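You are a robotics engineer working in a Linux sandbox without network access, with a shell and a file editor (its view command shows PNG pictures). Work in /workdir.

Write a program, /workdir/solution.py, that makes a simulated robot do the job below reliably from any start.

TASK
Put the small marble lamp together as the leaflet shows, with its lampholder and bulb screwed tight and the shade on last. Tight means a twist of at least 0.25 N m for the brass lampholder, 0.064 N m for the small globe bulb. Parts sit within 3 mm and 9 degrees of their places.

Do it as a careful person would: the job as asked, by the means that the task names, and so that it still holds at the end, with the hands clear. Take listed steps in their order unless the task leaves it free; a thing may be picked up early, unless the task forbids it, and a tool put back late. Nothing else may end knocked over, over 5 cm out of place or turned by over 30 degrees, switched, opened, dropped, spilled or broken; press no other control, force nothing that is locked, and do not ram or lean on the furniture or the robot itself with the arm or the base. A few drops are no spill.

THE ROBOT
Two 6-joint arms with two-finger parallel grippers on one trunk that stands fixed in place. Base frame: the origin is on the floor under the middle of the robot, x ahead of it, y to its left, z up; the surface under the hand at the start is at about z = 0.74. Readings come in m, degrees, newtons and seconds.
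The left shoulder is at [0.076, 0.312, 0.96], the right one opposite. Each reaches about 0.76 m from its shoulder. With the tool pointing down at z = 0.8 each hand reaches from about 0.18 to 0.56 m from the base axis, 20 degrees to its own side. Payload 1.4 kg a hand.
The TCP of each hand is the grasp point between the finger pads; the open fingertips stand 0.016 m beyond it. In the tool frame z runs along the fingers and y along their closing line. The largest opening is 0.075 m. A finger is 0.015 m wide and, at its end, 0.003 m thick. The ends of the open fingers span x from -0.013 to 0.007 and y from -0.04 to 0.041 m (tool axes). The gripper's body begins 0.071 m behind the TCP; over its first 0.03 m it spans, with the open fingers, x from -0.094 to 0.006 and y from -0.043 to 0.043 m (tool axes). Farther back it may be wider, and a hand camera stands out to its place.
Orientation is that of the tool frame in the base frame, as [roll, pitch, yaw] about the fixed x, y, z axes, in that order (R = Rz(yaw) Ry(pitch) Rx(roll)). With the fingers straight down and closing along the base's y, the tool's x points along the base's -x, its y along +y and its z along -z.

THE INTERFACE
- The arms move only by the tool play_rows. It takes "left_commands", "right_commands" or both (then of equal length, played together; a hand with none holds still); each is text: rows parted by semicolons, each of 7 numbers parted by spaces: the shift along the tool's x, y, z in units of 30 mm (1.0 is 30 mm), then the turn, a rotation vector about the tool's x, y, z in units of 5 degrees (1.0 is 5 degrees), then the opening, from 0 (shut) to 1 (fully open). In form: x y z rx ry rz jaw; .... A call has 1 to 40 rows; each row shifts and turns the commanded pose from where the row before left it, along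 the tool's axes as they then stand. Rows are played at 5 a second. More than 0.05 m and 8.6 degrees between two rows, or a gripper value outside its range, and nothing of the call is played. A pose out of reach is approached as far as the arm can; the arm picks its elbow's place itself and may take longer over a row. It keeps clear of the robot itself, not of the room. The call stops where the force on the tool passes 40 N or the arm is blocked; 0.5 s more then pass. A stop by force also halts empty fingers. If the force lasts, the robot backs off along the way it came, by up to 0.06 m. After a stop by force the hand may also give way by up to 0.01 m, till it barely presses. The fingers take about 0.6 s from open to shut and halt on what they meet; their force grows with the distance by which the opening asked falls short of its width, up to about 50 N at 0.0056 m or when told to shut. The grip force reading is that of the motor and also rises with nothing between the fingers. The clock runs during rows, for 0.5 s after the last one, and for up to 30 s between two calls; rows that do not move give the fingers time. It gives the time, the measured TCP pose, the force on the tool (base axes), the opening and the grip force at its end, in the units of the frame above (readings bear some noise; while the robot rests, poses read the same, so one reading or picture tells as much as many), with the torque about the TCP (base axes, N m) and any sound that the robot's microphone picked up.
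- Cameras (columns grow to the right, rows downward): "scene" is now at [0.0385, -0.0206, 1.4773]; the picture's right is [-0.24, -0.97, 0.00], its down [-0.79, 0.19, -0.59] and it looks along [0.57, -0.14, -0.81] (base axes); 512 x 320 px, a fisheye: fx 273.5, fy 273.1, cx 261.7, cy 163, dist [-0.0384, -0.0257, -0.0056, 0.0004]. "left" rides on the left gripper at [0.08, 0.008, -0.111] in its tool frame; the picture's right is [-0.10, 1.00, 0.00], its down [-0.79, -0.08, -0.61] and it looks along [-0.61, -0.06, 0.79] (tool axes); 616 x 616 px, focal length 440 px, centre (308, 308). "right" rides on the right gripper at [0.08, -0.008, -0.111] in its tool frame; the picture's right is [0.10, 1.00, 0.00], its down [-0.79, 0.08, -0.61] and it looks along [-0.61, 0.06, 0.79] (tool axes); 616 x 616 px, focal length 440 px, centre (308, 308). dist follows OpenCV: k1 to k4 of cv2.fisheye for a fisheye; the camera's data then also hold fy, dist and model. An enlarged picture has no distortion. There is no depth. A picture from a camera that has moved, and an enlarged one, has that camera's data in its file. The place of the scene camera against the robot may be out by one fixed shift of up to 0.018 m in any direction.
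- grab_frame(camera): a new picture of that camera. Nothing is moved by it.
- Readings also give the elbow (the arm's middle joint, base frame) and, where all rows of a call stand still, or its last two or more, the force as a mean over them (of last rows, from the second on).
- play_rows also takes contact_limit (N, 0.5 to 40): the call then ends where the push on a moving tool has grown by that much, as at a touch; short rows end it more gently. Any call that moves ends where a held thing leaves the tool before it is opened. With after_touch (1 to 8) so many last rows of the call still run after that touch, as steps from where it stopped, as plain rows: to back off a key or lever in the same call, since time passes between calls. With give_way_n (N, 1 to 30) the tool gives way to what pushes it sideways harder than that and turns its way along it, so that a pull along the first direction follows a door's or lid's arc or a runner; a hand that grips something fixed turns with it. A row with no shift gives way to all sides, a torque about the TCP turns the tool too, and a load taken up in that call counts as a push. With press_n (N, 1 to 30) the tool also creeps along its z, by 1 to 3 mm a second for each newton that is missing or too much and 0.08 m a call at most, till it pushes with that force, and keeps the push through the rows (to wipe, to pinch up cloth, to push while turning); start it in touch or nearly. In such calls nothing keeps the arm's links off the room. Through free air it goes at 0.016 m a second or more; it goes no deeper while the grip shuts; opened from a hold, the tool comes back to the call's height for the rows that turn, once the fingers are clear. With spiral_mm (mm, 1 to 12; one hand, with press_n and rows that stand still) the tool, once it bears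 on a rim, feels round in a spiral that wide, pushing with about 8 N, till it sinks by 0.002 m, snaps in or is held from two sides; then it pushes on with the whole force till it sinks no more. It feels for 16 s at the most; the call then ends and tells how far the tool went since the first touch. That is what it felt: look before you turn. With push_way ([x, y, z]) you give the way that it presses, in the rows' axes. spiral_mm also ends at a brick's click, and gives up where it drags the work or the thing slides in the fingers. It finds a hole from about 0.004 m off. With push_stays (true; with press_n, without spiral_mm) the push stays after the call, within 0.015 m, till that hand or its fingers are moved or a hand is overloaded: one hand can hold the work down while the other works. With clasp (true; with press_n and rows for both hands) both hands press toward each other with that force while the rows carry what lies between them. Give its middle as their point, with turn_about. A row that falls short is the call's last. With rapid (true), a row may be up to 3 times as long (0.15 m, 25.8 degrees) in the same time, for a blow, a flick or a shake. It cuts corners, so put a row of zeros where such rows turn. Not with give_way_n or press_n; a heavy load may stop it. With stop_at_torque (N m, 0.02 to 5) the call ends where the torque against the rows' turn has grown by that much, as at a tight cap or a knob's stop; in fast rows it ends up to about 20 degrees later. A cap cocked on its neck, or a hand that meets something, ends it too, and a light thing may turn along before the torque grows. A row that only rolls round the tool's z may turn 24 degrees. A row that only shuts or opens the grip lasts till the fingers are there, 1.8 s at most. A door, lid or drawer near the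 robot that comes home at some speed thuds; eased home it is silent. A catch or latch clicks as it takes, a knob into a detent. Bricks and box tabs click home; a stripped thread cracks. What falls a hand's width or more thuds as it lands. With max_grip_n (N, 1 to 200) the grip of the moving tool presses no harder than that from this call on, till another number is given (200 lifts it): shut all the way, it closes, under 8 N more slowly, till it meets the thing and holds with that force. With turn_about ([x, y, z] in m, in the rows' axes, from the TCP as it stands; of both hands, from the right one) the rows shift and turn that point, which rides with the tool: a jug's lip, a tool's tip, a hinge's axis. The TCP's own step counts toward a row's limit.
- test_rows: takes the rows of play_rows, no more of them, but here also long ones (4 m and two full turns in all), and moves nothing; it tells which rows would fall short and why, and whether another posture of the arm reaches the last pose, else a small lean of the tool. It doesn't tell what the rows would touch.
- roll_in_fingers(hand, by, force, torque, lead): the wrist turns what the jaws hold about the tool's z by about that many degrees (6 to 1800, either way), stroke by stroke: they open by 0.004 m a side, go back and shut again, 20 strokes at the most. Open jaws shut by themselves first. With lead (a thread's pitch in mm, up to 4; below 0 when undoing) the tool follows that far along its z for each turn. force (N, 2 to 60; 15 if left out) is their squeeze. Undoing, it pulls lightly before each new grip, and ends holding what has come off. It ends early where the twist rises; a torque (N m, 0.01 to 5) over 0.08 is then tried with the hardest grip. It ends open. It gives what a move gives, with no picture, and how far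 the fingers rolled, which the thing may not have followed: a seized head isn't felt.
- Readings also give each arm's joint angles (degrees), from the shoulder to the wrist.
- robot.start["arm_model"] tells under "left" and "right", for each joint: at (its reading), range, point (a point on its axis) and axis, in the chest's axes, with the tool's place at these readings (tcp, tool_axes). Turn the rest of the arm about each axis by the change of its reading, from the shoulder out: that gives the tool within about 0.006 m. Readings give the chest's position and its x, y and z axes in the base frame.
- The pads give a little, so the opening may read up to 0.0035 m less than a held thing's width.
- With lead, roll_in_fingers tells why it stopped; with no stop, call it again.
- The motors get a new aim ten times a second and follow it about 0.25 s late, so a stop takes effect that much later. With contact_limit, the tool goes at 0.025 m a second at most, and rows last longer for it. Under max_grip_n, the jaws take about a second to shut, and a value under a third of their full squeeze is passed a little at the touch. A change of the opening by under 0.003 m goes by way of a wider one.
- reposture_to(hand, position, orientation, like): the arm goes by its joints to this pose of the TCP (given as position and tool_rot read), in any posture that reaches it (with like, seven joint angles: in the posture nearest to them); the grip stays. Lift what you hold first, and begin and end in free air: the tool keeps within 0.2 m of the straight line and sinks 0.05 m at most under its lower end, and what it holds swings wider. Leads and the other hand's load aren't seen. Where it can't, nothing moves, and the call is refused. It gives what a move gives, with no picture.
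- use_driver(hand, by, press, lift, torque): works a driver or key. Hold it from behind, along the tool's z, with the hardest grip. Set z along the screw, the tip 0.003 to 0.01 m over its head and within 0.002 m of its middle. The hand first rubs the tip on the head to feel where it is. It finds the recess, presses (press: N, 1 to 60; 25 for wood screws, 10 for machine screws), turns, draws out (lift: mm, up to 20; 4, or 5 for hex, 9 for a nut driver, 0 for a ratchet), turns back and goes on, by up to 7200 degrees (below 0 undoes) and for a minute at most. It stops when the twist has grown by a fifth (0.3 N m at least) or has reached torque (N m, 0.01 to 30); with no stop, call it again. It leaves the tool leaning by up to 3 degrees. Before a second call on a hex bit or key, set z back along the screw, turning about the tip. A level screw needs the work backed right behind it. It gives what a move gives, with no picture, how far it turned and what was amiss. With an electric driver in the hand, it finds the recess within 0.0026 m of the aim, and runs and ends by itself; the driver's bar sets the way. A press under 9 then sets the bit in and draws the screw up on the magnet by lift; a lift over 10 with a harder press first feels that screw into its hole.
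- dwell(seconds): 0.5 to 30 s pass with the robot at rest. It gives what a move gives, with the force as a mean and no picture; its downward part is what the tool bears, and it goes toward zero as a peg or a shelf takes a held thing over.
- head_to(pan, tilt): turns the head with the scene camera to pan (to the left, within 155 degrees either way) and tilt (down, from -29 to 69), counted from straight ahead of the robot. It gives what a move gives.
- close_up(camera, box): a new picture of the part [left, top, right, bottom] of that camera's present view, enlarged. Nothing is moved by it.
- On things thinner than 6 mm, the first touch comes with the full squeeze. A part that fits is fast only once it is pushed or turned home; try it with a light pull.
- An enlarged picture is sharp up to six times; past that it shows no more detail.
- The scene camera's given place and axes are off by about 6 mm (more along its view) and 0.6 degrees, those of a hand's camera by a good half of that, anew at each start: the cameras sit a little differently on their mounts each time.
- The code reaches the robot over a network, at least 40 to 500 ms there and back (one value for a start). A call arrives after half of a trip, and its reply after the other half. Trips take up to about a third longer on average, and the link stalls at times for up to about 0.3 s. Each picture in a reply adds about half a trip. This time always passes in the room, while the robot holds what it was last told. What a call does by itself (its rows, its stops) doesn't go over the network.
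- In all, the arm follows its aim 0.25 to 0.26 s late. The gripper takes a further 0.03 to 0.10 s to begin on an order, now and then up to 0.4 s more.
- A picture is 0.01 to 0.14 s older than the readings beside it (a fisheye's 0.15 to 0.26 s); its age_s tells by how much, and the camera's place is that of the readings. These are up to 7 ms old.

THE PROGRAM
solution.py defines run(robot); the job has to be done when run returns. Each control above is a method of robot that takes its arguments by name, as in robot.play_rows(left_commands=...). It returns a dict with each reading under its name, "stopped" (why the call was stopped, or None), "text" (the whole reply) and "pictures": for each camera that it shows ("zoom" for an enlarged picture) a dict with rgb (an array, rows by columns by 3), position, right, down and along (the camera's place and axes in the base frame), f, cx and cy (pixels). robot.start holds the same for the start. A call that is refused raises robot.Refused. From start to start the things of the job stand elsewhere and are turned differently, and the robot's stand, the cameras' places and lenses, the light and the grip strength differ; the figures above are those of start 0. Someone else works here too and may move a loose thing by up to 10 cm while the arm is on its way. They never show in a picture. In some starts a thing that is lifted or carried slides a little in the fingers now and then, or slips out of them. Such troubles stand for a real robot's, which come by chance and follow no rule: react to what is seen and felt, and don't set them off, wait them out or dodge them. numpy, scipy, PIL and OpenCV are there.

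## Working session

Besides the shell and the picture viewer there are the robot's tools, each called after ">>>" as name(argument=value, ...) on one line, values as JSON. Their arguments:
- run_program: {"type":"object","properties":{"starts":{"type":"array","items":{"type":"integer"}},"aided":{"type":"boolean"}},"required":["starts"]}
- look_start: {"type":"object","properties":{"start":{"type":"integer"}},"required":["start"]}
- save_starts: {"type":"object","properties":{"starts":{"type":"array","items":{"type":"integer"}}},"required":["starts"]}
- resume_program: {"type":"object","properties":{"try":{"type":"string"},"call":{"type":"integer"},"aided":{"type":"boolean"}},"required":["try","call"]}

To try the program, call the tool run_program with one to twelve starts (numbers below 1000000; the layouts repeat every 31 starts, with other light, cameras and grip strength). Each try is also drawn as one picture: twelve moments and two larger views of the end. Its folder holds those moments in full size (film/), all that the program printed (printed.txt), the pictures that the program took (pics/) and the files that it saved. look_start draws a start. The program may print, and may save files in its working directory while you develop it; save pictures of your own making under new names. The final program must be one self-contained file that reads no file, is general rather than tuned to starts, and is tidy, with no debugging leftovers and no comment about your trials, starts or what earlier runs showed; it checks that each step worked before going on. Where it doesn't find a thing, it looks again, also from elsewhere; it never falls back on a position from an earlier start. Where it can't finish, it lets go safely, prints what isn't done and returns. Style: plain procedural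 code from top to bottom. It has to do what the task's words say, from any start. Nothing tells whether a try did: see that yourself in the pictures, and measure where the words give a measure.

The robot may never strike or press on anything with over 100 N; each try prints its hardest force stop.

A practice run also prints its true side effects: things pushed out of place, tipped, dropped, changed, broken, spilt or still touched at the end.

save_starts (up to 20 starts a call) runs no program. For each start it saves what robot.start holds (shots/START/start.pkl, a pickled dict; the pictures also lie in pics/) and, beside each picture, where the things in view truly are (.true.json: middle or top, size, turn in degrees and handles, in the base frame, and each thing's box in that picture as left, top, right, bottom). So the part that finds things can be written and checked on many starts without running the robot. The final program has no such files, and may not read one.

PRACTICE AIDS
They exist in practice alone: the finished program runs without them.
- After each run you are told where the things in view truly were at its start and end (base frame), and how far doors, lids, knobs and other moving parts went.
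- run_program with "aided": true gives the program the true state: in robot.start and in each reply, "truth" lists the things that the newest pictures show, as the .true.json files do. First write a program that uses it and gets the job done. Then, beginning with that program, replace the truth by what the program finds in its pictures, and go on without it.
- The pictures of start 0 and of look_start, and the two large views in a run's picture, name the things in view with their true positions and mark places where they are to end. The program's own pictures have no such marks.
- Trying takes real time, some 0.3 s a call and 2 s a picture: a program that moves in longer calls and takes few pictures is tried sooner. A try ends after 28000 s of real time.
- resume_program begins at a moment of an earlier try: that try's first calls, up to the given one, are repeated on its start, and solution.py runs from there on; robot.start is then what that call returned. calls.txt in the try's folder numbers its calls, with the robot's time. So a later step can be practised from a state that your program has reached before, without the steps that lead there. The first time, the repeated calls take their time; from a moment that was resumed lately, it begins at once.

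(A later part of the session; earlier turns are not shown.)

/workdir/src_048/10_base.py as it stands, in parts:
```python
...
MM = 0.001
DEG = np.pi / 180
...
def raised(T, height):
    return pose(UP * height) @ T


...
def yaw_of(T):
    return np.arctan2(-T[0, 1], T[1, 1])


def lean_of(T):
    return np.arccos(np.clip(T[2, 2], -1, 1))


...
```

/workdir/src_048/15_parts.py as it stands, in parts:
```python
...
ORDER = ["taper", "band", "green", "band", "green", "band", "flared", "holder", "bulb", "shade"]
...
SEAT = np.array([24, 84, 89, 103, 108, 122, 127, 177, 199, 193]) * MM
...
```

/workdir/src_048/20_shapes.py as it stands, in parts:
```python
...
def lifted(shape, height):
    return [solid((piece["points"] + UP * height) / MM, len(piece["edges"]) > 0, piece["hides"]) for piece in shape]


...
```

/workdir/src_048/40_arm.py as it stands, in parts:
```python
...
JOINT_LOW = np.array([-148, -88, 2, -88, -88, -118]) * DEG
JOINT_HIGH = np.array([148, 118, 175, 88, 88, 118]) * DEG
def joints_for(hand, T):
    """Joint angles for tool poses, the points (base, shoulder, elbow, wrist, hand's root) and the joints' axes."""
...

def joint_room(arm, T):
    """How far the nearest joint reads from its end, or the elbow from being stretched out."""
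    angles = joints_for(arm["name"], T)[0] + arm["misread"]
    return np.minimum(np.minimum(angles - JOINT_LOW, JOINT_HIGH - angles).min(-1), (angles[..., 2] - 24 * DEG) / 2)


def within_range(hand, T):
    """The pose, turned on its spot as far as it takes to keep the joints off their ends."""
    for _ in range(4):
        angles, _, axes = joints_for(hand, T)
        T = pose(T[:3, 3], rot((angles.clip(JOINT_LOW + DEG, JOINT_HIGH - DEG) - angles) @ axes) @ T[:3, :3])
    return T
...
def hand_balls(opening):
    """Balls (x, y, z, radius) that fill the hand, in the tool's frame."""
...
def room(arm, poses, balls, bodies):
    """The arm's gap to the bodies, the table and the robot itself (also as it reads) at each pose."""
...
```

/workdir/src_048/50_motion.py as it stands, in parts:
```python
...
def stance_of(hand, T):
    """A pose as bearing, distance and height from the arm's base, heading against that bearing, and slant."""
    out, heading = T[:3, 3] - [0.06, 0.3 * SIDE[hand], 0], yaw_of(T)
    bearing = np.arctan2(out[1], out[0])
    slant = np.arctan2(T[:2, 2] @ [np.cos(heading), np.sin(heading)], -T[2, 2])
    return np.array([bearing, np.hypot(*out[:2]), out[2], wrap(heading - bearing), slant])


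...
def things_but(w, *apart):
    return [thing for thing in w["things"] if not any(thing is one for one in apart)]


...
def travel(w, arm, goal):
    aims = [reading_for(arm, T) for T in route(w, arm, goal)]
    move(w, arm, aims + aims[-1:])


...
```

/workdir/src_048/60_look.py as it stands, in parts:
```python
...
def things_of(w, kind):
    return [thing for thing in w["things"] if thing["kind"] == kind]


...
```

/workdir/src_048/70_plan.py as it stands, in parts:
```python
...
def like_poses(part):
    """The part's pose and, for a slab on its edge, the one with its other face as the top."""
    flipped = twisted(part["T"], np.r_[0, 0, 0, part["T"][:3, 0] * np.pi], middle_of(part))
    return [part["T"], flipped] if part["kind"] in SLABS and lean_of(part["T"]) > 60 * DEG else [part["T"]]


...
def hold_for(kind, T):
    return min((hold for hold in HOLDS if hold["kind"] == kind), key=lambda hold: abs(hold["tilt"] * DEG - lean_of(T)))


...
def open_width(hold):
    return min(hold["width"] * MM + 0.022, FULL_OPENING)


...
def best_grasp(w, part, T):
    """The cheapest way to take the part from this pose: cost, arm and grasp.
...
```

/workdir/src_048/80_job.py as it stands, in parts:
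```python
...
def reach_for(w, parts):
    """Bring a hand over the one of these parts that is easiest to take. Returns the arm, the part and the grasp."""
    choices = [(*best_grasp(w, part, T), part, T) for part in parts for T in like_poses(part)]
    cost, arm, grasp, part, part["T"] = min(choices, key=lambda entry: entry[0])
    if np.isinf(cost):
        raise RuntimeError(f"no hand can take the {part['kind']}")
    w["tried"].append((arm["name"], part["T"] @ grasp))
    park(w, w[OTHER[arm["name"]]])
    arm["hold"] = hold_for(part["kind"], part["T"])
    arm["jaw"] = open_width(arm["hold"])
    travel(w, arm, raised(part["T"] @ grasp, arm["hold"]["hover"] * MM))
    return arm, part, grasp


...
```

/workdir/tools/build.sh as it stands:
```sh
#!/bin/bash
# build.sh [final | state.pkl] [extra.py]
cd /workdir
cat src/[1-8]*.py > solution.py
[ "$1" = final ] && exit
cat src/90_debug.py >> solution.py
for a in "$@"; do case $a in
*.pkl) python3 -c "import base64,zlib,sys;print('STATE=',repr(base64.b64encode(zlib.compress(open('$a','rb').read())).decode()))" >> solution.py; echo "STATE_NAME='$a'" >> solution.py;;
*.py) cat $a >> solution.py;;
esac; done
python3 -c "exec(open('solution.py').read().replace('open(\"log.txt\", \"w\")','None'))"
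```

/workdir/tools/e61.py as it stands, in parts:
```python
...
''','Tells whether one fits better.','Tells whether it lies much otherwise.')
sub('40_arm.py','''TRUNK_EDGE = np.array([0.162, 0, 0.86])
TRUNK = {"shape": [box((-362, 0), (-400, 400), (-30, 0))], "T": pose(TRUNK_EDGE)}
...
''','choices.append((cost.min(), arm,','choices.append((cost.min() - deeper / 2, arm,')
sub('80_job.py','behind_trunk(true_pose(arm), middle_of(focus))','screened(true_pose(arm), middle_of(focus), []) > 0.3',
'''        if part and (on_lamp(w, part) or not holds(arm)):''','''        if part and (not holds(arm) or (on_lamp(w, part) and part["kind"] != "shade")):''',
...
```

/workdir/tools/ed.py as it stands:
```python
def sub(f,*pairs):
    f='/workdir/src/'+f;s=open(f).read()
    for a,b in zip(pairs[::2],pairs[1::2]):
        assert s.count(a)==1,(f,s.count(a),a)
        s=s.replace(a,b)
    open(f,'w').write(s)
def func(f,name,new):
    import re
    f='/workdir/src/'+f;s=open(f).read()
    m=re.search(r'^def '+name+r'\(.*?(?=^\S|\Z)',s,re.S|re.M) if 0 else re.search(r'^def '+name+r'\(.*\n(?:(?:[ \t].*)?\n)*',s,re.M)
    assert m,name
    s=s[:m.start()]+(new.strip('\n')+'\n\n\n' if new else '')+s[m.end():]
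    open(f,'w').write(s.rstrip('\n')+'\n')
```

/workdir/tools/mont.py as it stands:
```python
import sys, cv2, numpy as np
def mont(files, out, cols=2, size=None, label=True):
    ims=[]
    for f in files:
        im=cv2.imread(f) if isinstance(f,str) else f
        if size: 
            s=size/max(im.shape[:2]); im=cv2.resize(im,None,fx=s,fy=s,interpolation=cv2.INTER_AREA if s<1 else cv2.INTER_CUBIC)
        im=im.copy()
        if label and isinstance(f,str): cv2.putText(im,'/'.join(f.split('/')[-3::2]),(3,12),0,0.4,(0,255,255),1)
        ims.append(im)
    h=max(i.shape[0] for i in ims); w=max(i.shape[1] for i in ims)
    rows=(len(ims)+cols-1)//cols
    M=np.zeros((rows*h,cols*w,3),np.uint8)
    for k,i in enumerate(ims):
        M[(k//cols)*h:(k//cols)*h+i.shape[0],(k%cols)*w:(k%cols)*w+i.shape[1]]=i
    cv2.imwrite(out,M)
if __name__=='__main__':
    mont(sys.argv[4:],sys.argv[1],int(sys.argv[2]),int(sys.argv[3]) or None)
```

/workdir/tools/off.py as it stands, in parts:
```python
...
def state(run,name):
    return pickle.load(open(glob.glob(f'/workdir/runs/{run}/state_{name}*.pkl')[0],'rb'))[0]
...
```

```bash
cd /workdir; ls runs/048_start187 | head -30; ls runs/048_start187/pics | sed -n 1,200p | tr '\n' ' ' | cut -c1-1500; cat tools/off.py; cat src/90_debug.py
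```

```text
calls.txt
film
film.png
log.txt
o0013_survey.jpg
o0016_fingers.jpg
o0016_look.jpg
o0018_fingers.jpg
o0018_look.jpg
o0020_fingers.jpg
o0020_look.jpg
o0022_fingers.jpg
o0022_look.jpg
o0026_fingers.jpg
o0026_look.jpg
o0028_fingers.jpg
o0028_look.jpg
o0030_fingers.jpg
o0030_look.jpg
o0032_fingers.jpg
o0032_look.jpg
o0034_look.jpg
o0039_look.jpg
o0061_survey.jpg
o0070_survey.jpg
o0079_survey.jpg
o0089_look.jpg
o0104_survey.jpg
o0107_look.jpg
o0109_look.jpg
000_left.json 000_left.png 000_right.json 000_right.png 000_scene.json 000_scene.png 007_scene.json 007_scene.png 008_zoom.json 008_zoom.png 009_zoom.json 009_zoom.png 010_zoom.json 010_zoom.png 011_zoom.json 011_zoom.png 012_zoom.json 012_zoom.png 013_zoom.json 013_zoom.png 014_zoom.json 014_zoom.png 016_zoom.json 016_zoom.png 020_right.json 020_right.png 023_right.json 023_right.png 026_right.json 026_right.png 028_right.json 028_right.png 034_left.json 034_left.png 037_left.json 037_left.png 040_left.json 040_left.png 042_left.json 042_left.png 045_left.json 045_left.png 051_left.json 051_left.png 069_scene.json 069_scene.png 070_zoom.json 070_zoom.png 071_zoom.json 071_zoom.png 072_zoom.json 072_zoom.png 073_zoom.json 073_zoom.png 074_zoom.json 074_zoom.png 075_zoom.json 075_zoom.png 076_zoom.json 076_zoom.png 078_zoom.json 078_zoom.png 079_scene.json 079_scene.png 080_zoom.json 080_zoom.png 081_zoom.json 081_zoom.png 082_zoom.json 082_zoom.png 083_zoom.json 083_zoom.png 084_zoom.json 084_zoom.png 085_zoom.json 085_zoom.png 086_zoom.json 086_zoom.png 087_zoom.json 087_zoom.png 088_scene.json 088_scene.png 089_zoom.json 089_zoom.png 090_zoom.json 090_zoom.png 091_zoom.json 091_zoom.png 092_zoom.json 092_zoom.png 093_zoom.json 093_zoom.png 094_zoom.json 094_zoom.png 095_zoom.json 095_zoom.png 096_zoom.json 096_zoom.png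 099_left.json 099_left.png 101_left.json 101_left.png 104_left.json 104_left.png 109_right.json 109_right.png 110_zoom.json 110_zoom.png 117_scene.json 117_s
import json,glob,pickle,sys,os
import numpy as np, cv2
np.set_printoptions(precision=4,suppress=True,linewidth=200)
for _f in sorted(glob.glob('/workdir/src/[1-8]*.py')): exec(compile(open(_f).read(),_f,'exec'))
from mont import mont
def loadpic(path):
    path=path.replace('.png','')
    P=json.load(open(path+'.json'));P['rgb']=cv2.imread(path+'.png')[...,::-1]
    return P
KIND={'tall marble taper':'taper','brass band':'band','green marble block':'green','flared marble block':'flared','small linen lampshade':'shade','brass lampholder':'holder','small globe bulb':'bulb','marble lamp foot':'foot'}
def truth_bodies(things):
    out={}
    for t in things:
        if t['name'] in KIND:
            k=KIND[t['name']]
            out[(k,tuple(t['centre']))]={'kind':k,'shape':SHAPES[k],'T':upright([*t['centre'][:2],t['foot_top_z'][0]],t['yaw']*DEG)}
    return list(out.values())
def draw(view,bodies,screens=[],scale=1,col=(0,0,255),im=None):
    if im is None:
        im=np.ascontiguousarray(view['rgb'][...,::-1]).astype(np.uint8)
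        if scale!=1: im=cv2.resize(im,None,fx=scale,fy=scale,interpolation=cv2.INTER_CUBIC)
    for b in bodies:
        p,_=outline(view,b,bodies+screens,4)
        for u,v in (project(view,p)+.5)*scale-.5: cv2.circle(im,(int(round(u*16)),int(round(v*16))),12,col,-1,cv2.LINE_AA,4)
    return im
def survey_pics(run):
    """lists of (scene, 6 zooms, following zooms) for every survey of a run"""
    fs=sorted(glob.glob(f'/workdir/runs/{run}/pics/*.png'),key=lambda f:int(os.path.basename(f).split('_')[0]))
    return [fs[i:i+9] for i,f in enumerate(fs) if f.endswith('scene.png') and len(fs)>i+6 and all(g.endswith('zoom.png') for g in fs[i+1:i+7])]
def state(run,name):
    return pickle.load(open(glob.glob(f'/workdir/runs/{run}/state_{name}*.pkl')[0],'rb'))[0]
U6=np.repeat([MM,DEG],3)


# ================================================================ practice only
import pickle, time, traceback, os, base64, zlib
np.set_printoptions(precision=4, suppress=True, linewidth=220)
DBG = {"n": 0, "calls": 0, "log": open("log.txt", "w"), "truth": {}, "w": None}
U6 = np.repeat([MM, DEG], 3)
KIND = {'tall marble taper': 'taper', 'brass band': 'band', 'green marble block': 'green', 'flared marble block': 'flared', 'small linen lampshade': 'shade', 'brass lampholder': 'holder', 'small globe bulb': 'bulb', 'marble lamp foot': 'foot'}
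def log(*a):
    print(f"[{DBG['calls']}]", *a, file=DBG["log"], flush=True)
def fmt(T):
    return f"{(T[:3,3]/MM).round(1)} yaw {yaw_of(T)/DEG:.1f} lean {lean_of(T)/DEG:.1f}"
def dbg_draw(view, bodies, screens=[]):
    im = np.ascontiguousarray(view['rgb'][..., ::-1]).astype(np.uint8)
    for b in bodies:
        p, _ = outline(view, b, bodies + screens, 5)
        for u, v in project(view, p): cv2.circle(im, (int(round(u * 16)), int(round(v * 16))), 12, (0, 0, 255), -1, cv2.LINE_AA, 4)
    return im
def dbg_save(name, ims):
    h = max(i.shape[0] for i in ims)
    cv2.imwrite(f"o{DBG['calls']:04d}_{name}.jpg", np.hstack([np.pad(i, ((0, h - i.shape[0]), (0, 0), (0, 0))) for i in ims]), [1, 88])
class Spy:
    def __init__(s, r): s.r = r; s.start = r.start; s.Refused = r.Refused
    def __getattr__(s, name):
        def f(**k):
            r = getattr(s.r, name)(**k); DBG["calls"] += 1; DBG["reply"] = r
            if r.get("truth") and r.get("pictures"): DBG["truth"] = r["truth"] + (DBG["truth"] if DBG.get("tcall") == DBG["calls"] - 1 else []); DBG["tcall"] = DBG["calls"]
            for t in r.get("truth") or [] if r.get("pictures") else []:
                old = DBG.setdefault("places", {}).setdefault(t["name"], [])
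                if t["foot_top_z"][0] < 0.758 and not any(np.linalg.norm(np.array(t["centre"]) - c) < 0.004 for c in old):
                    if DBG["calls"] > 10 and old: log("   ** MOVED", t["name"], t["centre"], t["yaw"], t["tilt"])
                    old.append(np.array(t["centre"]))
            if name not in ("grab_frame", "close_up", "test_rows"):
                DBG["move"] = r
                ex = ' | '.join(l for l in r['text'].split('\n') if not l.startswith(('left_', 'right_', 'time', 'chest', 'head', 'truth')) and 'joints allow' not in l)
                if ex or r["stopped"]: log("   !!", name, r["stopped"], ex[:400])
            return r
        return f
def hook(name):
    def deco(g):
        f = globals().get(name)
        if f: globals()[name] = lambda *a, **k: g(f, *a, **k)
    return deco
def truth_of(thing):
    ts = [t for t in DBG["truth"] if KIND.get(t["name"]) == thing["kind"]]
    if not ts: return ""
    t = min(ts, key=lambda t: np.linalg.norm(t["centre"] - middle_of(thing)))
    return f" TRUE {t['centre']} yaw {t['yaw']} tilt {t['tilt']} z {t['foot_top_z']} diff {((middle_of(thing) - t['centre']) / MM).round(1)}"
@hook("play")
def _(f, w, arm, commands, **k):
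    out = f(w, arm, commands, **k); r = DBG["move"]; h = arm["name"]
    if arm["held"]: DBG.setdefault("twists", []).append(arm["twist"])
    log(f"     {h[0]} t{r['time']:.0f} n{len(commands)} true {(true_pose(arm)[:3,3]/MM).round(1)} yaw {yaw_of(true_pose(arm))/DEG:.1f} lag {(twist_between(arm['aim'], arm['read'], arm['read'][:3,3])/U6).round(1)} F {felt(arm)[:3].round(1)} T {felt(arm)[3:].round(2)} Tz {r[h+'_torque'][2]} o {arm['opening']/MM:.1f} g {r[h+'_finger_force']}", k or "")
    return out
@hook("survey")
def _(f, w, *a, **k):
    t = time.process_time(); out = f(w, *a, **k)
    dbg_save("survey", [dbg_draw(DBG["table view"], w["things"])])
    log(f"survey cpu {time.process_time()-t:.1f}", (twist_between(np.eye(4), w["scene"], camera_pose(w["lens"])[:3, 3]) / U6).round(1))
    for th in w["things"]: log("  ", th["kind"], fmt(th["T"]), f"{th.get('likeness', 0):.2f}", truth_of(th))
    return out
@hook("route")
def _(f, w, arm, goal):
    t = time.process_time()
    try: return f(w, arm, goal)
    except RuntimeError: checkpoint(dict(w, goal=goal), "noway_" + arm["name"]); raise
    finally: DBG["route cpu"] = DBG.get("route cpu", 0) + time.process_time() - t
@hook("table_view")
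def _(f, *a, **k):
    DBG["table view"] = f(*a, **k); return DBG["table view"]
@hook("adjust")
def _(f, views, bodies, screens, *a, **k):
    out = f(views, bodies, screens, *a, **k); DBG["fit"] = views, bodies, screens; return out
@hook("see_fingers")
def _(f, arm, picture):
    out = f(arm, picture); (v,), b, _s = DBG["fit"]
    dbg_save("fingers", [dbg_draw(v, b)]); log("fingers", [round(support(v, x, [])[0], 2) for x in b], (arm["errors"][MOUNT] / U6).round(1))
    return out
@hook("look")
def _(f, w, arm, focus, *a, **k):
    T0 = true_pose(arm); g0 = arm.get("grip"); F0 = focus["T"]; t = time.process_time(); ok = f(w, arm, focus, *a, **k); t = time.process_time() - t
    views, copies, screens = DBG["fit"]
    dbg_save("look", [dbg_draw(v, copies, screens) for v in views])
    kinds = (focus["kind"], arm["held"] and arm["held"]["kind"])
    log("look", arm["name"], focus["kind"], ok, f"cpu {t:.1f}", [(c["kind"], *[f"{s:.2f}/{n}" for s, n in (support(v, c, copies + screens) for v in views)]) for c in copies if c["kind"] in kinds],
        "tool", (twist_between(T0, true_pose(arm), T0[:3, 3]) / U6).round(1), "focus", (twist_between(F0, focus["T"], F0[:3, 3]) / U6).round(1)[[0, 1, 2, 5]], truth_of(focus))
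    if arm["held"]: log("    held", fmt(arm["held"]["T"]), "in hand", (twist_between(g0, arm["grip"], np.zeros(3)) / U6).round(1), "to lamp", (apply(inv(w["lamp"]["T"]), arm["held"]["T"][:3, 3]) / MM).round(1), truth_of(arm["held"]))
    return ok
@hook("see_spokes")
def _(f, w, shade):
    y = yaw_of(shade["T"]); f(w, shade); log("spokes", f"{y/DEG:.1f} -> {yaw_of(shade['T'])/DEG:.1f}", truth_of(shade))
@hook("fit_part")
def _(f, w):
    checkpoint(w, w["done"]); log("==== step", w["done"], ORDER[w["done"]])
    return f(w)
@hook("assemble")
def _(f, w):
    try:
        if DBG.pop("resumed", 0):
            while w["done"] < len(ORDER): fit_part(w)
        else: f(w)
    except RuntimeError as e:
        log("TROUBLE", e, [fr.name for fr in traceback.extract_tb(e.__traceback__) if fr.name not in ("_", "<lambda>")]); checkpoint(w, "trouble"); raise
@hook("screw_in")
def _(f, w, arm, yaw):
    DBG["twists"] = []
    try: return f(w, arm, yaw)
    finally: log("screwed", len(DBG["twists"]), "median", np.median(DBG["twists"] or [0]), "last", DBG["twists"][-8:])
@hook("new_world")
def _(f, robot):
    if "STATE" in globals():
        w, DBG["calls"] = pickle.loads(zlib.decompress(base64.b64decode(STATE))); w["robot"] = robot; DBG["resumed"] = "trouble" not in STATE_NAME
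        w.setdefault("troubles", [])
        for h in HANDS: w[h]["hold"] = w[h].get("hold") or hold_for(ORDER[w["done"]], np.eye(4)); w[h].setdefault("calibrated", True); w[h].setdefault("adrift", False); w[h].setdefault("misread", np.zeros(6))
    else: w = f(robot)
    DBG["w"] = w
    return w
def checkpoint(w, name):
    pickle.dump(({k: v for k, v in w.items() if k not in ("robot", "last look")}, DBG["calls"]), open(f"state_{DBG['calls']}_{name}.pkl", "wb"))
@hook("run")
def _(f, robot):
    t = time.time()
    try: f(Spy(robot))
    except Exception:
        log(traceback.format_exc()); print(traceback.format_exc()[-900:])
    log(f"real {time.time() - t:.0f} cpu {time.process_time():.0f} routes {DBG.get('route cpu', 0):.0f}")
@hook("lies_askew")
def _(f, w, arm, part):
    out = f(w, arm, part); log("askew", out, fmt(part["T"]), truth_of(part)); return out
```

```bash
cd /workdir; ls runs/048_start187/state*; python3 tools/mont.py v/a.png 2 700 runs/048_start187/pics/109_right.png runs/048_start187/pics/110_zoom.png; cd tools; cat > t51.py <<'E'
from off import *
w=state('048_start187','85_')
for b in things_of(w,'band'): print(b['T'][:3,3],yaw_of(b['T'])/DEG,lean_of(b['T'])/DEG,b.get('likeness'))
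choices=[(*best_grasp(w,p,T),p,T) for p in things_of(w,'band') for T in like_poses(p)]
for c,arm,g,p,T in choices:
    tool=T@g
    print(c,arm['name'],tool[:3,3],stance_of(arm['name'],tool)/[DEG,1,1,DEG,DEG], 'roll',np.arcsin(tool[2,1])/DEG)
    h=hold_for(p['kind'],T)
    print(h, [room(arm,[raised(tool,z)],hand_balls(0.06),things_but(w,p)) for z in (0,.02,.04)])
E
python3 t51.py
```

```text
runs/048_start187/state_104_1.pkl
runs/048_start187/state_204_1.pkl
runs/048_start187/state_287_2.pkl
runs/048_start187/state_393_1.pkl
runs/048_start187/state_502_1.pkl
runs/048_start187/state_578_1.pkl
runs/048_start187/state_61_1.pkl
runs/048_start187/state_61_trouble.pkl
runs/048_start187/state_657_2.pkl
runs/048_start187/state_70_1.pkl
runs/048_start187/state_70_trouble.pkl
runs/048_start187/state_739_2.pkl
runs/048_start187/state_85_1.pkl
runs/048_start187/state_90_trouble.pkl
[ 0.3334 -0.0002  0.748 ] 87.9258969952743 24.999998409392898 0.313613681232228
[0.4877 0.2971 0.755 ] 0.11216511655072009 0.0002789240739488524 None
[0.4878 0.3671 0.755 ] 0.07073707199360524 0.0003024769536179106 None
44.01943640849949 right [0.3296 0.0069 0.763 ] [ 48.7001   0.4085   0.763  129.2258  -0.    ] roll 24.999998409392422
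{'kind': 'band', 'tilt': 0, 'width': 38, 'hover': 40, 'pad': (6, 0, 16), 'spot': (-2, 0, 0.5), 'slants': (0, 75)} [array([0.0018]), array([0.0022]), array([0.0074])]
1.5816250696298755 left [0.4773 0.2971 0.7704] [-0.3953  0.4173  0.7704  0.5075 50.    ] roll 0.00027578100223494835
{'kind': 'band', 'tilt': 0, 'width': 38, 'hover': 40, 'pad': (6, 0, 16), 'spot': (-2, 0, 0.5), 'slants': (0, 75)} [array([0.0113]), array([0.0169]), array([0.0363])]
1.9374977214944256 left [0.4774 0.3671 0.7704] [ 9.1284  0.4227  0.7704 -9.0577 50.    ] roll 0.0002985699744874589
{'kind': 'band', 'tilt': 0, 'width': 38, 'hover': 40, 'pad': (6, 0, 16), 'spot': (-2, 0, 0.5), 'slants': (0, 75)} [array([0.0113]), array([0.0169]), array([0.0341])]
```

View /workdir/v/a.png

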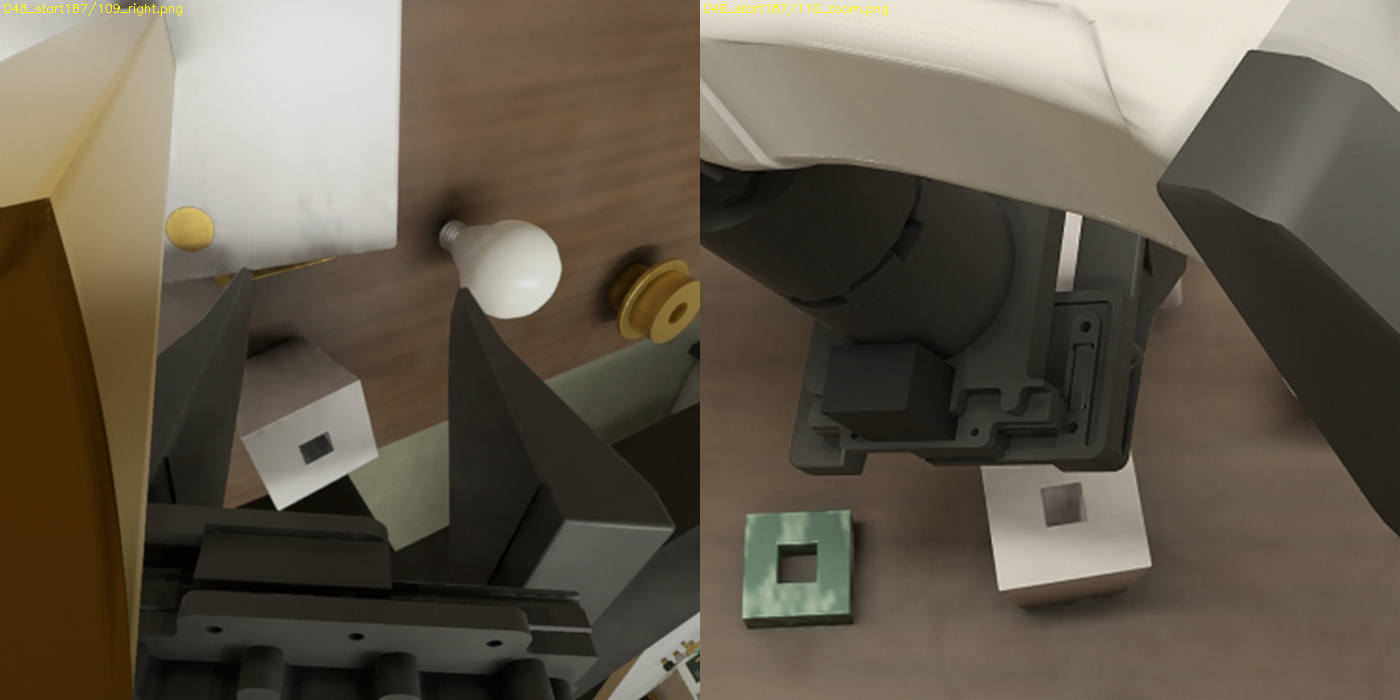

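```bash
cd /workdir/tools; cat > t52.py <<'E'
from off import *
out={}
for d in sorted(glob.glob('/workdir/runs/04[34]_start*')):
    run=os.path.basename(d); s=int(run.split('start')[1])
    if s%31 in out: continue
    f=sorted(glob.glob(d+'/state_*_0.pkl'),key=lambda f:int(f.split('_')[-2]))[0]
    w=pickle.load(open(f,'rb'))[0]
    res=[]
    for step,kind in enumerate(ORDER):
        w['done']=step
        ch=[(*best_grasp(w,p,p['T']),p) for p in things_of(w,kind)]
        if not ch: res.append('-'); continue
        c,arm,g,p=min(ch,key=lambda e:e[0])
        res.append(f"{arm['name'][0]}{c:.1f}/{joint_room(arm,p['T']@g)/DEG:.0f}")
        w['things']=things_but(w,p); w['lamp']['shape']=w['lamp']['shape']+lifted(p['shape'],SEAT[step])
    out[s%31]=res; print(s%31,*res,flush=True)
E
time python3 t52.py > /tmp/before.txt
python3 - <<'E'
from ed import *
func('40_arm','joint_room','''def joint_room(arm, T):
    """How far the nearest joint reads from its end, or the elbow from being stretched out.

    When the hand is swung far to the side, the joints next to that one turn fast and need more room.
    """
    angles, points, _ = joints_for(arm["name"], T)
    margins = np.minimum(angles + arm["misread"] - JOINT_LOW, JOINT_HIGH - angles - arm["misread"])
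    margins[..., 3::2] *= np.minimum(2 * np.cos(angles[..., 4:5]), 1)
    span = np.linalg.norm(points[..., 3, :] - points[..., 1, :], axis=-1)
    return np.minimum(margins.min(-1), (0.508 - span) / (2.2 * MM) * DEG)
''')
sub('80_job','''    arm["jaw"] = open_width(arm["hold"])
    travel(w, arm, raised(part["T"] @ grasp, arm["hold"]["hover"] * MM))''','''    arm["jaw"] = open_width(arm["hold"]) - 0.015 * abs((part["T"] @ grasp)[2, 1])
    travel(w, arm, raised(part["T"] @ grasp, arm["hold"]["hover"] * MM))''')
E
python3 t52.py > /tmp/after.txt; paste -d'\n' /tmp/before.txt /tmp/after.txt; cat ed.py
```

```text
1 l0.2/35 l0.1/38 l0.0/17 l0.0/48 l0.0/30 l0.0/46 r0.0/41 r0.3/18 r0.0/22 r0.0/36
1 l0.2/35 l0.1/38 l0.0/17 l0.0/48 l0.0/30 l0.0/46 r0.0/41 r0.3/18 r0.0/22 r0.0/36
5 l0.5/27 l0.4/42 l0.0/19 l0.0/50 l0.0/26 l0.4/43 l0.0/26 r0.0/27 r0.0/22 r0.1/43
5 l0.5/27 l0.4/42 l0.0/19 l0.0/50 l0.0/26 l0.4/43 l0.0/26 r0.0/27 r0.0/22 r0.1/43
6 l0.2/22 l0.1/48 l0.0/44 r0.0/23 l0.6/11 l0.0/46 l0.1/18 r0.0/45 r0.0/24 r0.1/42
6 l0.2/22 l0.1/48 l0.0/44 r0.0/23 l0.6/11 l0.0/46 l0.1/18 r0.0/45 r0.0/24 r0.1/42
7 l1.9/10 l0.1/49 l0.0/37 l0.0/44 l0.4/43 l0.0/43 l0.0/36 r0.0/29 r0.1/23 r0.1/38
7 l1.9/10 l0.1/49 l0.0/37 l0.0/44 l0.4/43 l0.0/43 l0.0/36 r0.0/29 r0.1/23 r0.1/38
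8 l0.2/22 l0.1/47 l0.0/48 l0.0/44 r0.0/35 l0.0/45 r0.0/45 r0.0/17 r0.0/17 r0.0/50
8 l0.2/22 l0.1/47 l0.0/48 l0.0/44 r0.0/35 l0.0/45 r0.0/45 r0.0/17 r0.0/17 r0.0/50
9 r0.2/47 l0.1/48 l0.0/41 l0.0/42 l0.0/16 l0.0/40 r0.1/44 r0.0/15 r0.0/24 r0.1/44
9 r0.2/47 l0.1/48 l0.0/41 l0.0/42 l0.0/16 l0.0/40 r0.1/44 r0.0/15 r0.0/24 r0.1/44
11 l1.1/27 l0.1/47 l0.0/20 l0.0/49 l0.1/23 l0.5/40 r0.0/35 r0.0/22 r0.0/47 r0.1/44
11 l1.1/27 l0.1/47 l0.0/20 l0.0/49 l0.1/23 l0.5/40 r0.0/35 r0.0/22 r0.0/47 r0.1/44
12 r0.2/43 l0.1/40 l0.0/28 l0.0/49 l0.0/16 l0.0/45 r1.3/17 r0.0/32 r0.0/17 r0.1/50
12 r0.2/43 l0.1/40 l0.0/28 l0.0/49 l0.0/16 l0.0/45 r1.3/17 r0.0/32 r0.0/17 r0.1/50
14 l0.2/31 l0.1/28 l0.0/24 l0.0/48 l0.0/32 l0.0/45 r0.0/44 l16.9/4 r0.0/41 r0.1/37
14 l0.2/31 l0.1/28 l0.0/24 l0.0/48 l0.0/32 l0.0/45 r0.0/44 l16.9/4 r0.0/41 r0.1/37
15 l0.2/31 l0.1/23 l0.0/19 l0.0/40 l0.0/41 l0.0/34 r3.9/26 l1.6/23 r0.0/21 r0.0/27
15 l0.2/31 l0.1/23 l0.0/19 l0.0/40 l0.0/41 l0.0/34 r3.9/26 l1.6/23 r0.0/21 r0.0/27
0 l0.2/33 l0.1/47 l0.0/30 l0.0/44 l0.7/11 l0.0/44 r0.0/19 r0.1/33 r0.0/25 r0.1/42
0 l0.2/33 l0.1/47 l0.0/30 l0.0/44 l0.7/11 l0.0/44 r0.0/19 r0.1/33 r0.0/25 r0.1/42
2 r0.2/23 l0.1/24 l0.0/33 l0.0/39 l0.0/33 l0.0/34 l0.0/28 r0.0/50 l0.2/20 r0.0/47
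2 r0.2/23 l0.1/24 l0.0/33 l0.0/39 l0.0/33 l0.0/34 l0.0/28 r0.0/50 l0.2/20 r0.0/47
3 l0.2/33 l0.1/50 l0.0/24 l0.0/49 l0.0/16 l0.0/49 r0.9/15 r0.0/20 r0.0/24 r0.1/29
3 l0.2/33 l0.1/50 l0.0/24 l0.0/49 l0.0/16 l0.0/49 r0.9/15 r0.0/20 r0.0/24 r0.1/29
4 l0.2/26 l0.4/37 l0.0/32 r0.0/20 r0.0/37 l0.0/38 r0.0/24 r0.0/15 r0.0/42 r0.0/28
4 l0.2/26 l0.4/37 l0.0/32 r0.0/20 r0.0/37 l0.0/38 r0.0/24 r0.0/15 r0.0/42 r0.0/28
10 l12.0/34 l0.1/38 l0.0/26 l0.0/49 l0.0/25 l0.0/48 r0.0/44 r0.0/17 r0.0/26 r0.0/44
10 l12.0/34 l0.1/38 l0.0/26 l0.0/49 l0.0/25 l0.0/48 r0.0/44 r0.0/17 r0.0/26 r0.0/44
13 l0.2/25 l0.1/49 l0.0/23 l0.0/46 l0.0/24 l0.0/47 r0.0/32 r0.0/49 r1.4/45 r0.1/37
13 l0.2/25 l0.1/49 l0.0/23 l0.0/46 l0.0/24 l0.0/47 r0.0/32 r0.0/49 r1.4/45 r0.1/37
def sub(f,*pairs):
    f='/workdir/src/'+f;s=open(f).read()
    for a,b in zip(pairs[::2],pairs[1::2]):
        assert s.count(a)==1,(f,s.count(a),a)
        s=s.replace(a,b)
    open(f,'w').write(s)
def func(f,name,new):
    import re
    f='/workdir/src/'+f;s=open(f).read()
    m=re.search(r'^def '+name+r'\(.*?(?=^\S|\Z)',s,re.S|re.M) if 0 else re.search(r'^def '+name+r'\(.*\n(?:(?:[ \t].*)?\n)*',s,re.M)
    assert m,name
    s=s[:m.start()]+(new.strip('\n')+'\n\n\n' if new else '')+s[m.end():]
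    open(f,'w').write(s.rstrip('\n')+'\n')
real	0m40.483s
user	0m40.889s
sys	0m0.572s
Traceback (most recent call last):
  File "<stdin>", line 2, in <module>
  File "/workdir/tools/ed.py", line 9, in func
    f='/workdir/src/'+f;s=open(f).read()
                          ~~~~^^^
FileNotFoundError: [Errno 2] No such file or directory: '/workdir/src/40_arm'
```

```bash
cd /workdir/tools; python3 - <<'E'
from ed import *
func('40_arm.py','joint_room','''def joint_room(arm, T):
    """How far the nearest joint reads from its end, or the elbow from being stretched out.

    When the hand is swung far to the side, the joints next to that one turn fast and need more room.
    """
    angles, points, _ = joints_for(arm["name"], T)
    margins = np.minimum(angles + arm["misread"] - JOINT_LOW, JOINT_HIGH - angles - arm["misread"])
    margins[..., 3::2] *= np.minimum(2 * np.cos(angles[..., 4:5]), 1)
    span = np.linalg.norm(points[..., 3, :] - points[..., 1, :], axis=-1)
    return np.minimum(margins.min(-1), (0.508 - span) / (2.2 * MM) * DEG)
''')
sub('80_job.py','''    arm["jaw"] = open_width(arm["hold"])
    travel(w, arm, raised(part["T"] @ grasp, arm["hold"]["hover"] * MM))''','''    arm["jaw"] = open_width(arm["hold"]) - 0.015 * abs((part["T"] @ grasp)[2, 1])
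    travel(w, arm, raised(part["T"] @ grasp, arm["hold"]["hover"] * MM))''')
E
python3 t52.py > /tmp/after.txt; paste -d'\n' /tmp/before.txt /tmp/after.txt
```

```text
1 l0.2/35 l0.1/38 l0.0/17 l0.0/48 l0.0/30 l0.0/46 r0.0/41 r0.3/18 r0.0/22 r0.0/36
1 l0.2/35 l0.1/38 l0.0/17 l0.0/48 l0.0/37 l0.0/46 r0.0/41 r0.3/18 r0.0/22 r0.0/61
5 l0.5/27 l0.4/42 l0.0/19 l0.0/50 l0.0/26 l0.4/43 l0.0/26 r0.0/27 r0.0/22 r0.1/43
5 l0.5/27 l0.4/42 l0.0/19 l0.0/52 l0.1/25 l0.6/65 r0.0/61 r0.0/27 r0.0/22 r0.1/43
6 l0.2/22 l0.1/48 l0.0/44 r0.0/23 l0.6/11 l0.0/46 l0.1/18 r0.0/45 r0.0/24 r0.1/42
6 l0.2/22 l0.1/48 l0.0/57 r0.0/24 l1.7/11 l0.0/46 l0.1/17 r0.0/45 r0.0/24 r0.1/68
7 l1.9/10 l0.1/49 l0.0/37 l0.0/44 l0.4/43 l0.0/43 l0.0/36 r0.0/29 r0.1/23 r0.1/38
7 l1.9/10 l0.1/53 l0.0/37 l0.0/63 l0.4/43 l0.0/65 l0.0/33 r0.0/29 r0.1/25 r0.2/41
8 l0.2/22 l0.1/47 l0.0/48 l0.0/44 r0.0/35 l0.0/45 r0.0/45 r0.0/17 r0.0/17 r0.0/50
8 l0.2/22 l0.1/57 l0.0/48 l0.0/58 r0.0/49 l0.0/56 r0.0/61 r0.0/17 r0.0/15 r0.1/47
9 r0.2/47 l0.1/48 l0.0/41 l0.0/42 l0.0/16 l0.0/40 r0.1/44 r0.0/15 r0.0/24 r0.1/44
9 r0.2/56 l0.1/54 l0.0/41 l0.0/60 l0.0/27 l0.0/65 l0.1/44 r0.0/15 r0.0/24 r0.1/62
11 l1.1/27 l0.1/47 l0.0/20 l0.0/49 l0.1/23 l0.5/40 r0.0/35 r0.0/22 r0.0/47 r0.1/44
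11 l1.1/27 l0.1/47 l0.0/20 l0.0/53 l0.1/34 l0.6/70 r0.0/52 r0.0/22 r0.0/57 r0.1/48
12 r0.2/43 l0.1/40 l0.0/28 l0.0/49 l0.0/16 l0.0/45 r1.3/17 r0.0/32 r0.0/17 r0.1/50
12 r0.2/43 l0.1/40 l0.0/28 l0.0/54 l0.0/16 l0.0/62 r1.8/14 r0.0/43 r0.0/17 r0.1/51
14 l0.2/31 l0.1/28 l0.0/24 l0.0/48 l0.0/32 l0.0/45 r0.0/44 l16.9/4 r0.0/41 r0.1/37
14 l0.2/31 l0.1/28 l0.0/24 l0.0/56 l0.0/32 l0.0/45 r0.0/64 l16.9/4 r0.0/53 r0.1/37
15 l0.2/31 l0.1/23 l0.0/19 l0.0/40 l0.0/41 l0.0/34 r3.9/26 l1.6/23 r0.0/21 r0.0/27
15 l0.2/31 l0.1/23 l0.0/19 l0.0/40 l0.0/66 l0.0/34 r3.9/26 l1.6/23 r0.0/21 r0.0/36
0 l0.2/33 l0.1/47 l0.0/30 l0.0/44 l0.7/11 l0.0/44 r0.0/19 r0.1/33 r0.0/25 r0.1/42
0 l0.2/47 l0.1/57 l0.0/30 l0.0/58 l0.9/14 l0.0/57 r0.0/19 r0.2/48 r0.0/25 r0.1/61
2 r0.2/23 l0.1/24 l0.0/33 l0.0/39 l0.0/33 l0.0/34 l0.0/28 r0.0/50 l0.2/20 r0.0/47
2 r0.2/24 l0.1/24 l0.0/33 l0.0/39 l0.0/44 l0.0/34 l0.0/32 r0.0/50 l0.2/17 r0.0/52
3 l0.2/33 l0.1/50 l0.0/24 l0.0/49 l0.0/16 l0.0/49 r0.9/15 r0.0/20 r0.0/24 r0.1/29
3 l0.2/33 l0.1/51 l0.0/24 l0.0/53 r0.0/24 l0.0/49 r0.9/15 r0.0/20 r0.0/24 r0.1/40
4 l0.2/26 l0.4/37 l0.0/32 r0.0/20 r0.0/37 l0.0/38 r0.0/24 r0.0/15 r0.0/42 r0.0/28
4 l0.2/26 l0.4/37 l0.0/32 r0.0/18 r0.0/57 l0.0/38 r0.0/24 r0.0/15 r0.0/67 r0.0/28
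10 l12.0/34 l0.1/38 l0.0/26 l0.0/49 l0.0/25 l0.0/48 r0.0/44 r0.0/17 r0.0/26 r0.0/44
10 l12.0/34 l0.1/38 l0.0/26 l0.0/49 l0.0/25 l0.0/54 r0.0/44 r0.0/17 r0.0/26 r0.0/63
13 l0.2/25 l0.1/49 l0.0/23 l0.0/46 l0.0/24 l0.0/47 r0.0/32 r0.0/49 r1.4/45 r0.1/37
13 l0.2/25 l0.1/54 l0.0/23 l0.0/53 l0.0/20 l0.0/52 r0.0/27 r0.0/49 r1.4/57 r0.1/58
```

```bash
cd /workdir; tools/build.sh final; awk 'length>120' solution.py; wc solution.py; python3 -c "import solution"; cp -r src src_049; head -140 solution.py
```

```text
 1856 11815 88359 solution.py
"""Put the small marble lamp together with two soft arms, guided by model fits in the cameras' pictures.

Poses are 4 x 4 matrices in metres. A twist is [shift, rotation vector] about a given point.
The origin of a part is the middle of its underside.
"""
from itertools import product

import cv2
import numpy as np
from scipy.spatial import ConvexHull
from scipy.spatial.transform import Rotation

MM = 0.001
DEG = np.pi / 180
TABLE = 0.74
UP = np.array([0.0, 0.0, 1.0])
HANDS = ("left", "right")
SIDE = {"left": 1, "right": -1}
OTHER = {"left": "right", "right": "left"}


# ---------------------------------------------------------------- poses

def rot(vector):
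    return cv2.Rodrigues(np.asarray(vector, float))[0]


def rotvec(R):
    return Rotation.from_matrix(R).as_rotvec()


def pose(p=(0, 0, 0), R=np.eye(3)):
    T = np.eye(4)
    T[:3, :3], T[:3, 3] = R, p
    return T


def upright(p, yaw=0.0):
    return pose(p, rot(UP * yaw))


def inv(T):
    return pose(-T[:3, :3].T @ T[:3, 3], T[:3, :3].T)


def apply(T, points):
    return np.asarray(points, float) @ T[:3, :3].T + T[:3, 3]


def raised(T, height):
    return pose(UP * height) @ T


def twisted(T, twist, about):
    R = rot(twist[3:])
    return pose(about + twist[:3] - R @ about, R) @ T


def twist_between(A, B, about):
    """The twist that takes pose A to pose B."""
    D = B @ inv(A)
    return np.r_[apply(D, about) - about, rotvec(D[:3, :3])]


def yaw_of(T):
    return np.arctan2(-T[0, 1], T[1, 1])


def lean_of(T):
    return np.arccos(np.clip(T[2, 2], -1, 1))


def wrap(angle, period=2 * np.pi):
    return (angle + period / 2) % period - period / 2


def unit(v):
    return v / (np.linalg.norm(v, axis=-1, keepdims=True) + 1e-12)


def tool_axes(yaw, slant):
    """Fingers closing level, pointing toward the heading yaw, slanted away from straight down."""
    return rot(UP * yaw) @ np.diag([-1.0, 1.0, -1.0]) @ rot([0, -slant, 0])


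# ---------------------------------------------------------------- the lamp

ORDER = ["taper", "band", "green", "band", "green", "band", "flared", "holder", "bulb", "shade"]
EXTRAS = ["leaflet", "foot", "tray", "ring"]
SLABS = ["band", "green"]

# Heights over the table: of the tray's ridges, the foot's plate and the rod's top; of each part's underside
# where it ends up, and where it first meets the lamp.
RIDGE, PLATE, ROD_TOP = 0.015, 0.024, 0.191
SEAT = np.array([24, 84, 89, 103, 108, 122, 127, 177, 199, 193]) * MM
ENTRY = [ROD_TOP] * 8 + [0.215, 0.263]

# The turn that leaves a part the same (degrees); its weight and the force to grip it with (newtons); how far it
# tends to slide ahead between the fingers (millimetres) and to roll, pitch and swivel there (degrees).
PARTS = {kind: dict(zip(("alike", "weight", "force", "slide", "wobble"), row)) for kind, row in {
    "taper": (90, 2.8, 50, 3.0, (1, 3, 1)),
    "band": (90, 0.5, 30, 3.0, (0.8, 0.8, 0.8)),
    "green": (90, 0.4, 30, 3.0, (1, 2, 1)),
    "flared": (90, 2.2, 50, 3.0, (1, 3, 1)),
    "holder": (15, 1.5, 35, 3.0, (1, 3, 1)),
    "bulb": (15, 0.2, 20, 3.0, (4, 1.5, 4)),
    "shade": (120, 0.6, 25, 0.7, (2, 3, 6)),
}.items()}

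# How to hold a part that rests at a certain tilt (millimetres, degrees). The hand stops to look at the hover
# height, then lays a point of the tool (pad) on a point of the part (spot), at one of the slants against the part.
TIP, PAD = (6, 0, 16), (-2, 0, 7)
HOLDS = [dict(zip(("kind", "tilt", "width", "hover", "pad", "spot", "slants"), row)) for row in [
    ("taper", 0, 40, 45, TIP, (0, 0, 46), (-40, 75)),
    ("taper", 97.6, 45, 65, PAD, (0, 0, 35), (-150, 150)),
    ("band", 0, 38, 40, TIP, (-2, 0, 0.5), (0, 75)),
    ("band", 90, 38, 50, (3, 0, 12), (0, 0, 2.5), (0, 150)),
    ("green", 0, 36, 40, (0, 0, 12), (2, 0, 10), (-40, 75)),
    ("green", 90, 36, 50, (0, 0, 11), (0, 0, 7), (-150, 150)),
    ("flared", 0, 50, 45, PAD, (2, 0, 48), (-40, 75)),
    ("flared", 82, 47, 65, PAD, (0, 0, 32), (-150, 150)),
    ("flared", 180, 45, 65, PAD, (0, 0, 24), (80, 280)),
    ("holder", 0, 42, 42, (-1, 0, 11), (1.5, 0, 33.5), (-40, 75)),
    ("holder", 56.7, 42, 60, (-1, 0, 11), (0, 0, 33.5), (-40, 75)),
    ("holder", 112, 56, 65, PAD, (0, 0, 20.5), (80, 280)),
    ("holder", 180, 56, 60, PAD, (0, 0, 20.5), (80, 280)),
    ("bulb", 0, 40, 52, (-1, 0, 5), (0, 0, 44), (-40, 75)),
    ("bulb", 71.4, 40, 52, (-1, 0, 5), (0, 0, 44), (-130, 130)),
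    ("shade", 0, 3, 52, (-10, 0, -10), (0, 74, 98), (0, 75)),
]]

# Length and pitch of the threads, and the twist (N m, beyond that of running free) at which they are left.
THREADS = {"holder": {"length": 5.5 * MM, "pitch": 1.25 * MM, "tight": 0.3},
           "bulb": {"length": 8.7 * MM, "pitch": 2.8 * MM, "tight": 0.14}}


# ---------------------------------------------------------------- shapes (given in millimetres)

def solid(points_mm, seen=True, hides=True):
    """A convex piece: its face planes, and its edges with the normals of the two faces at each."""
```

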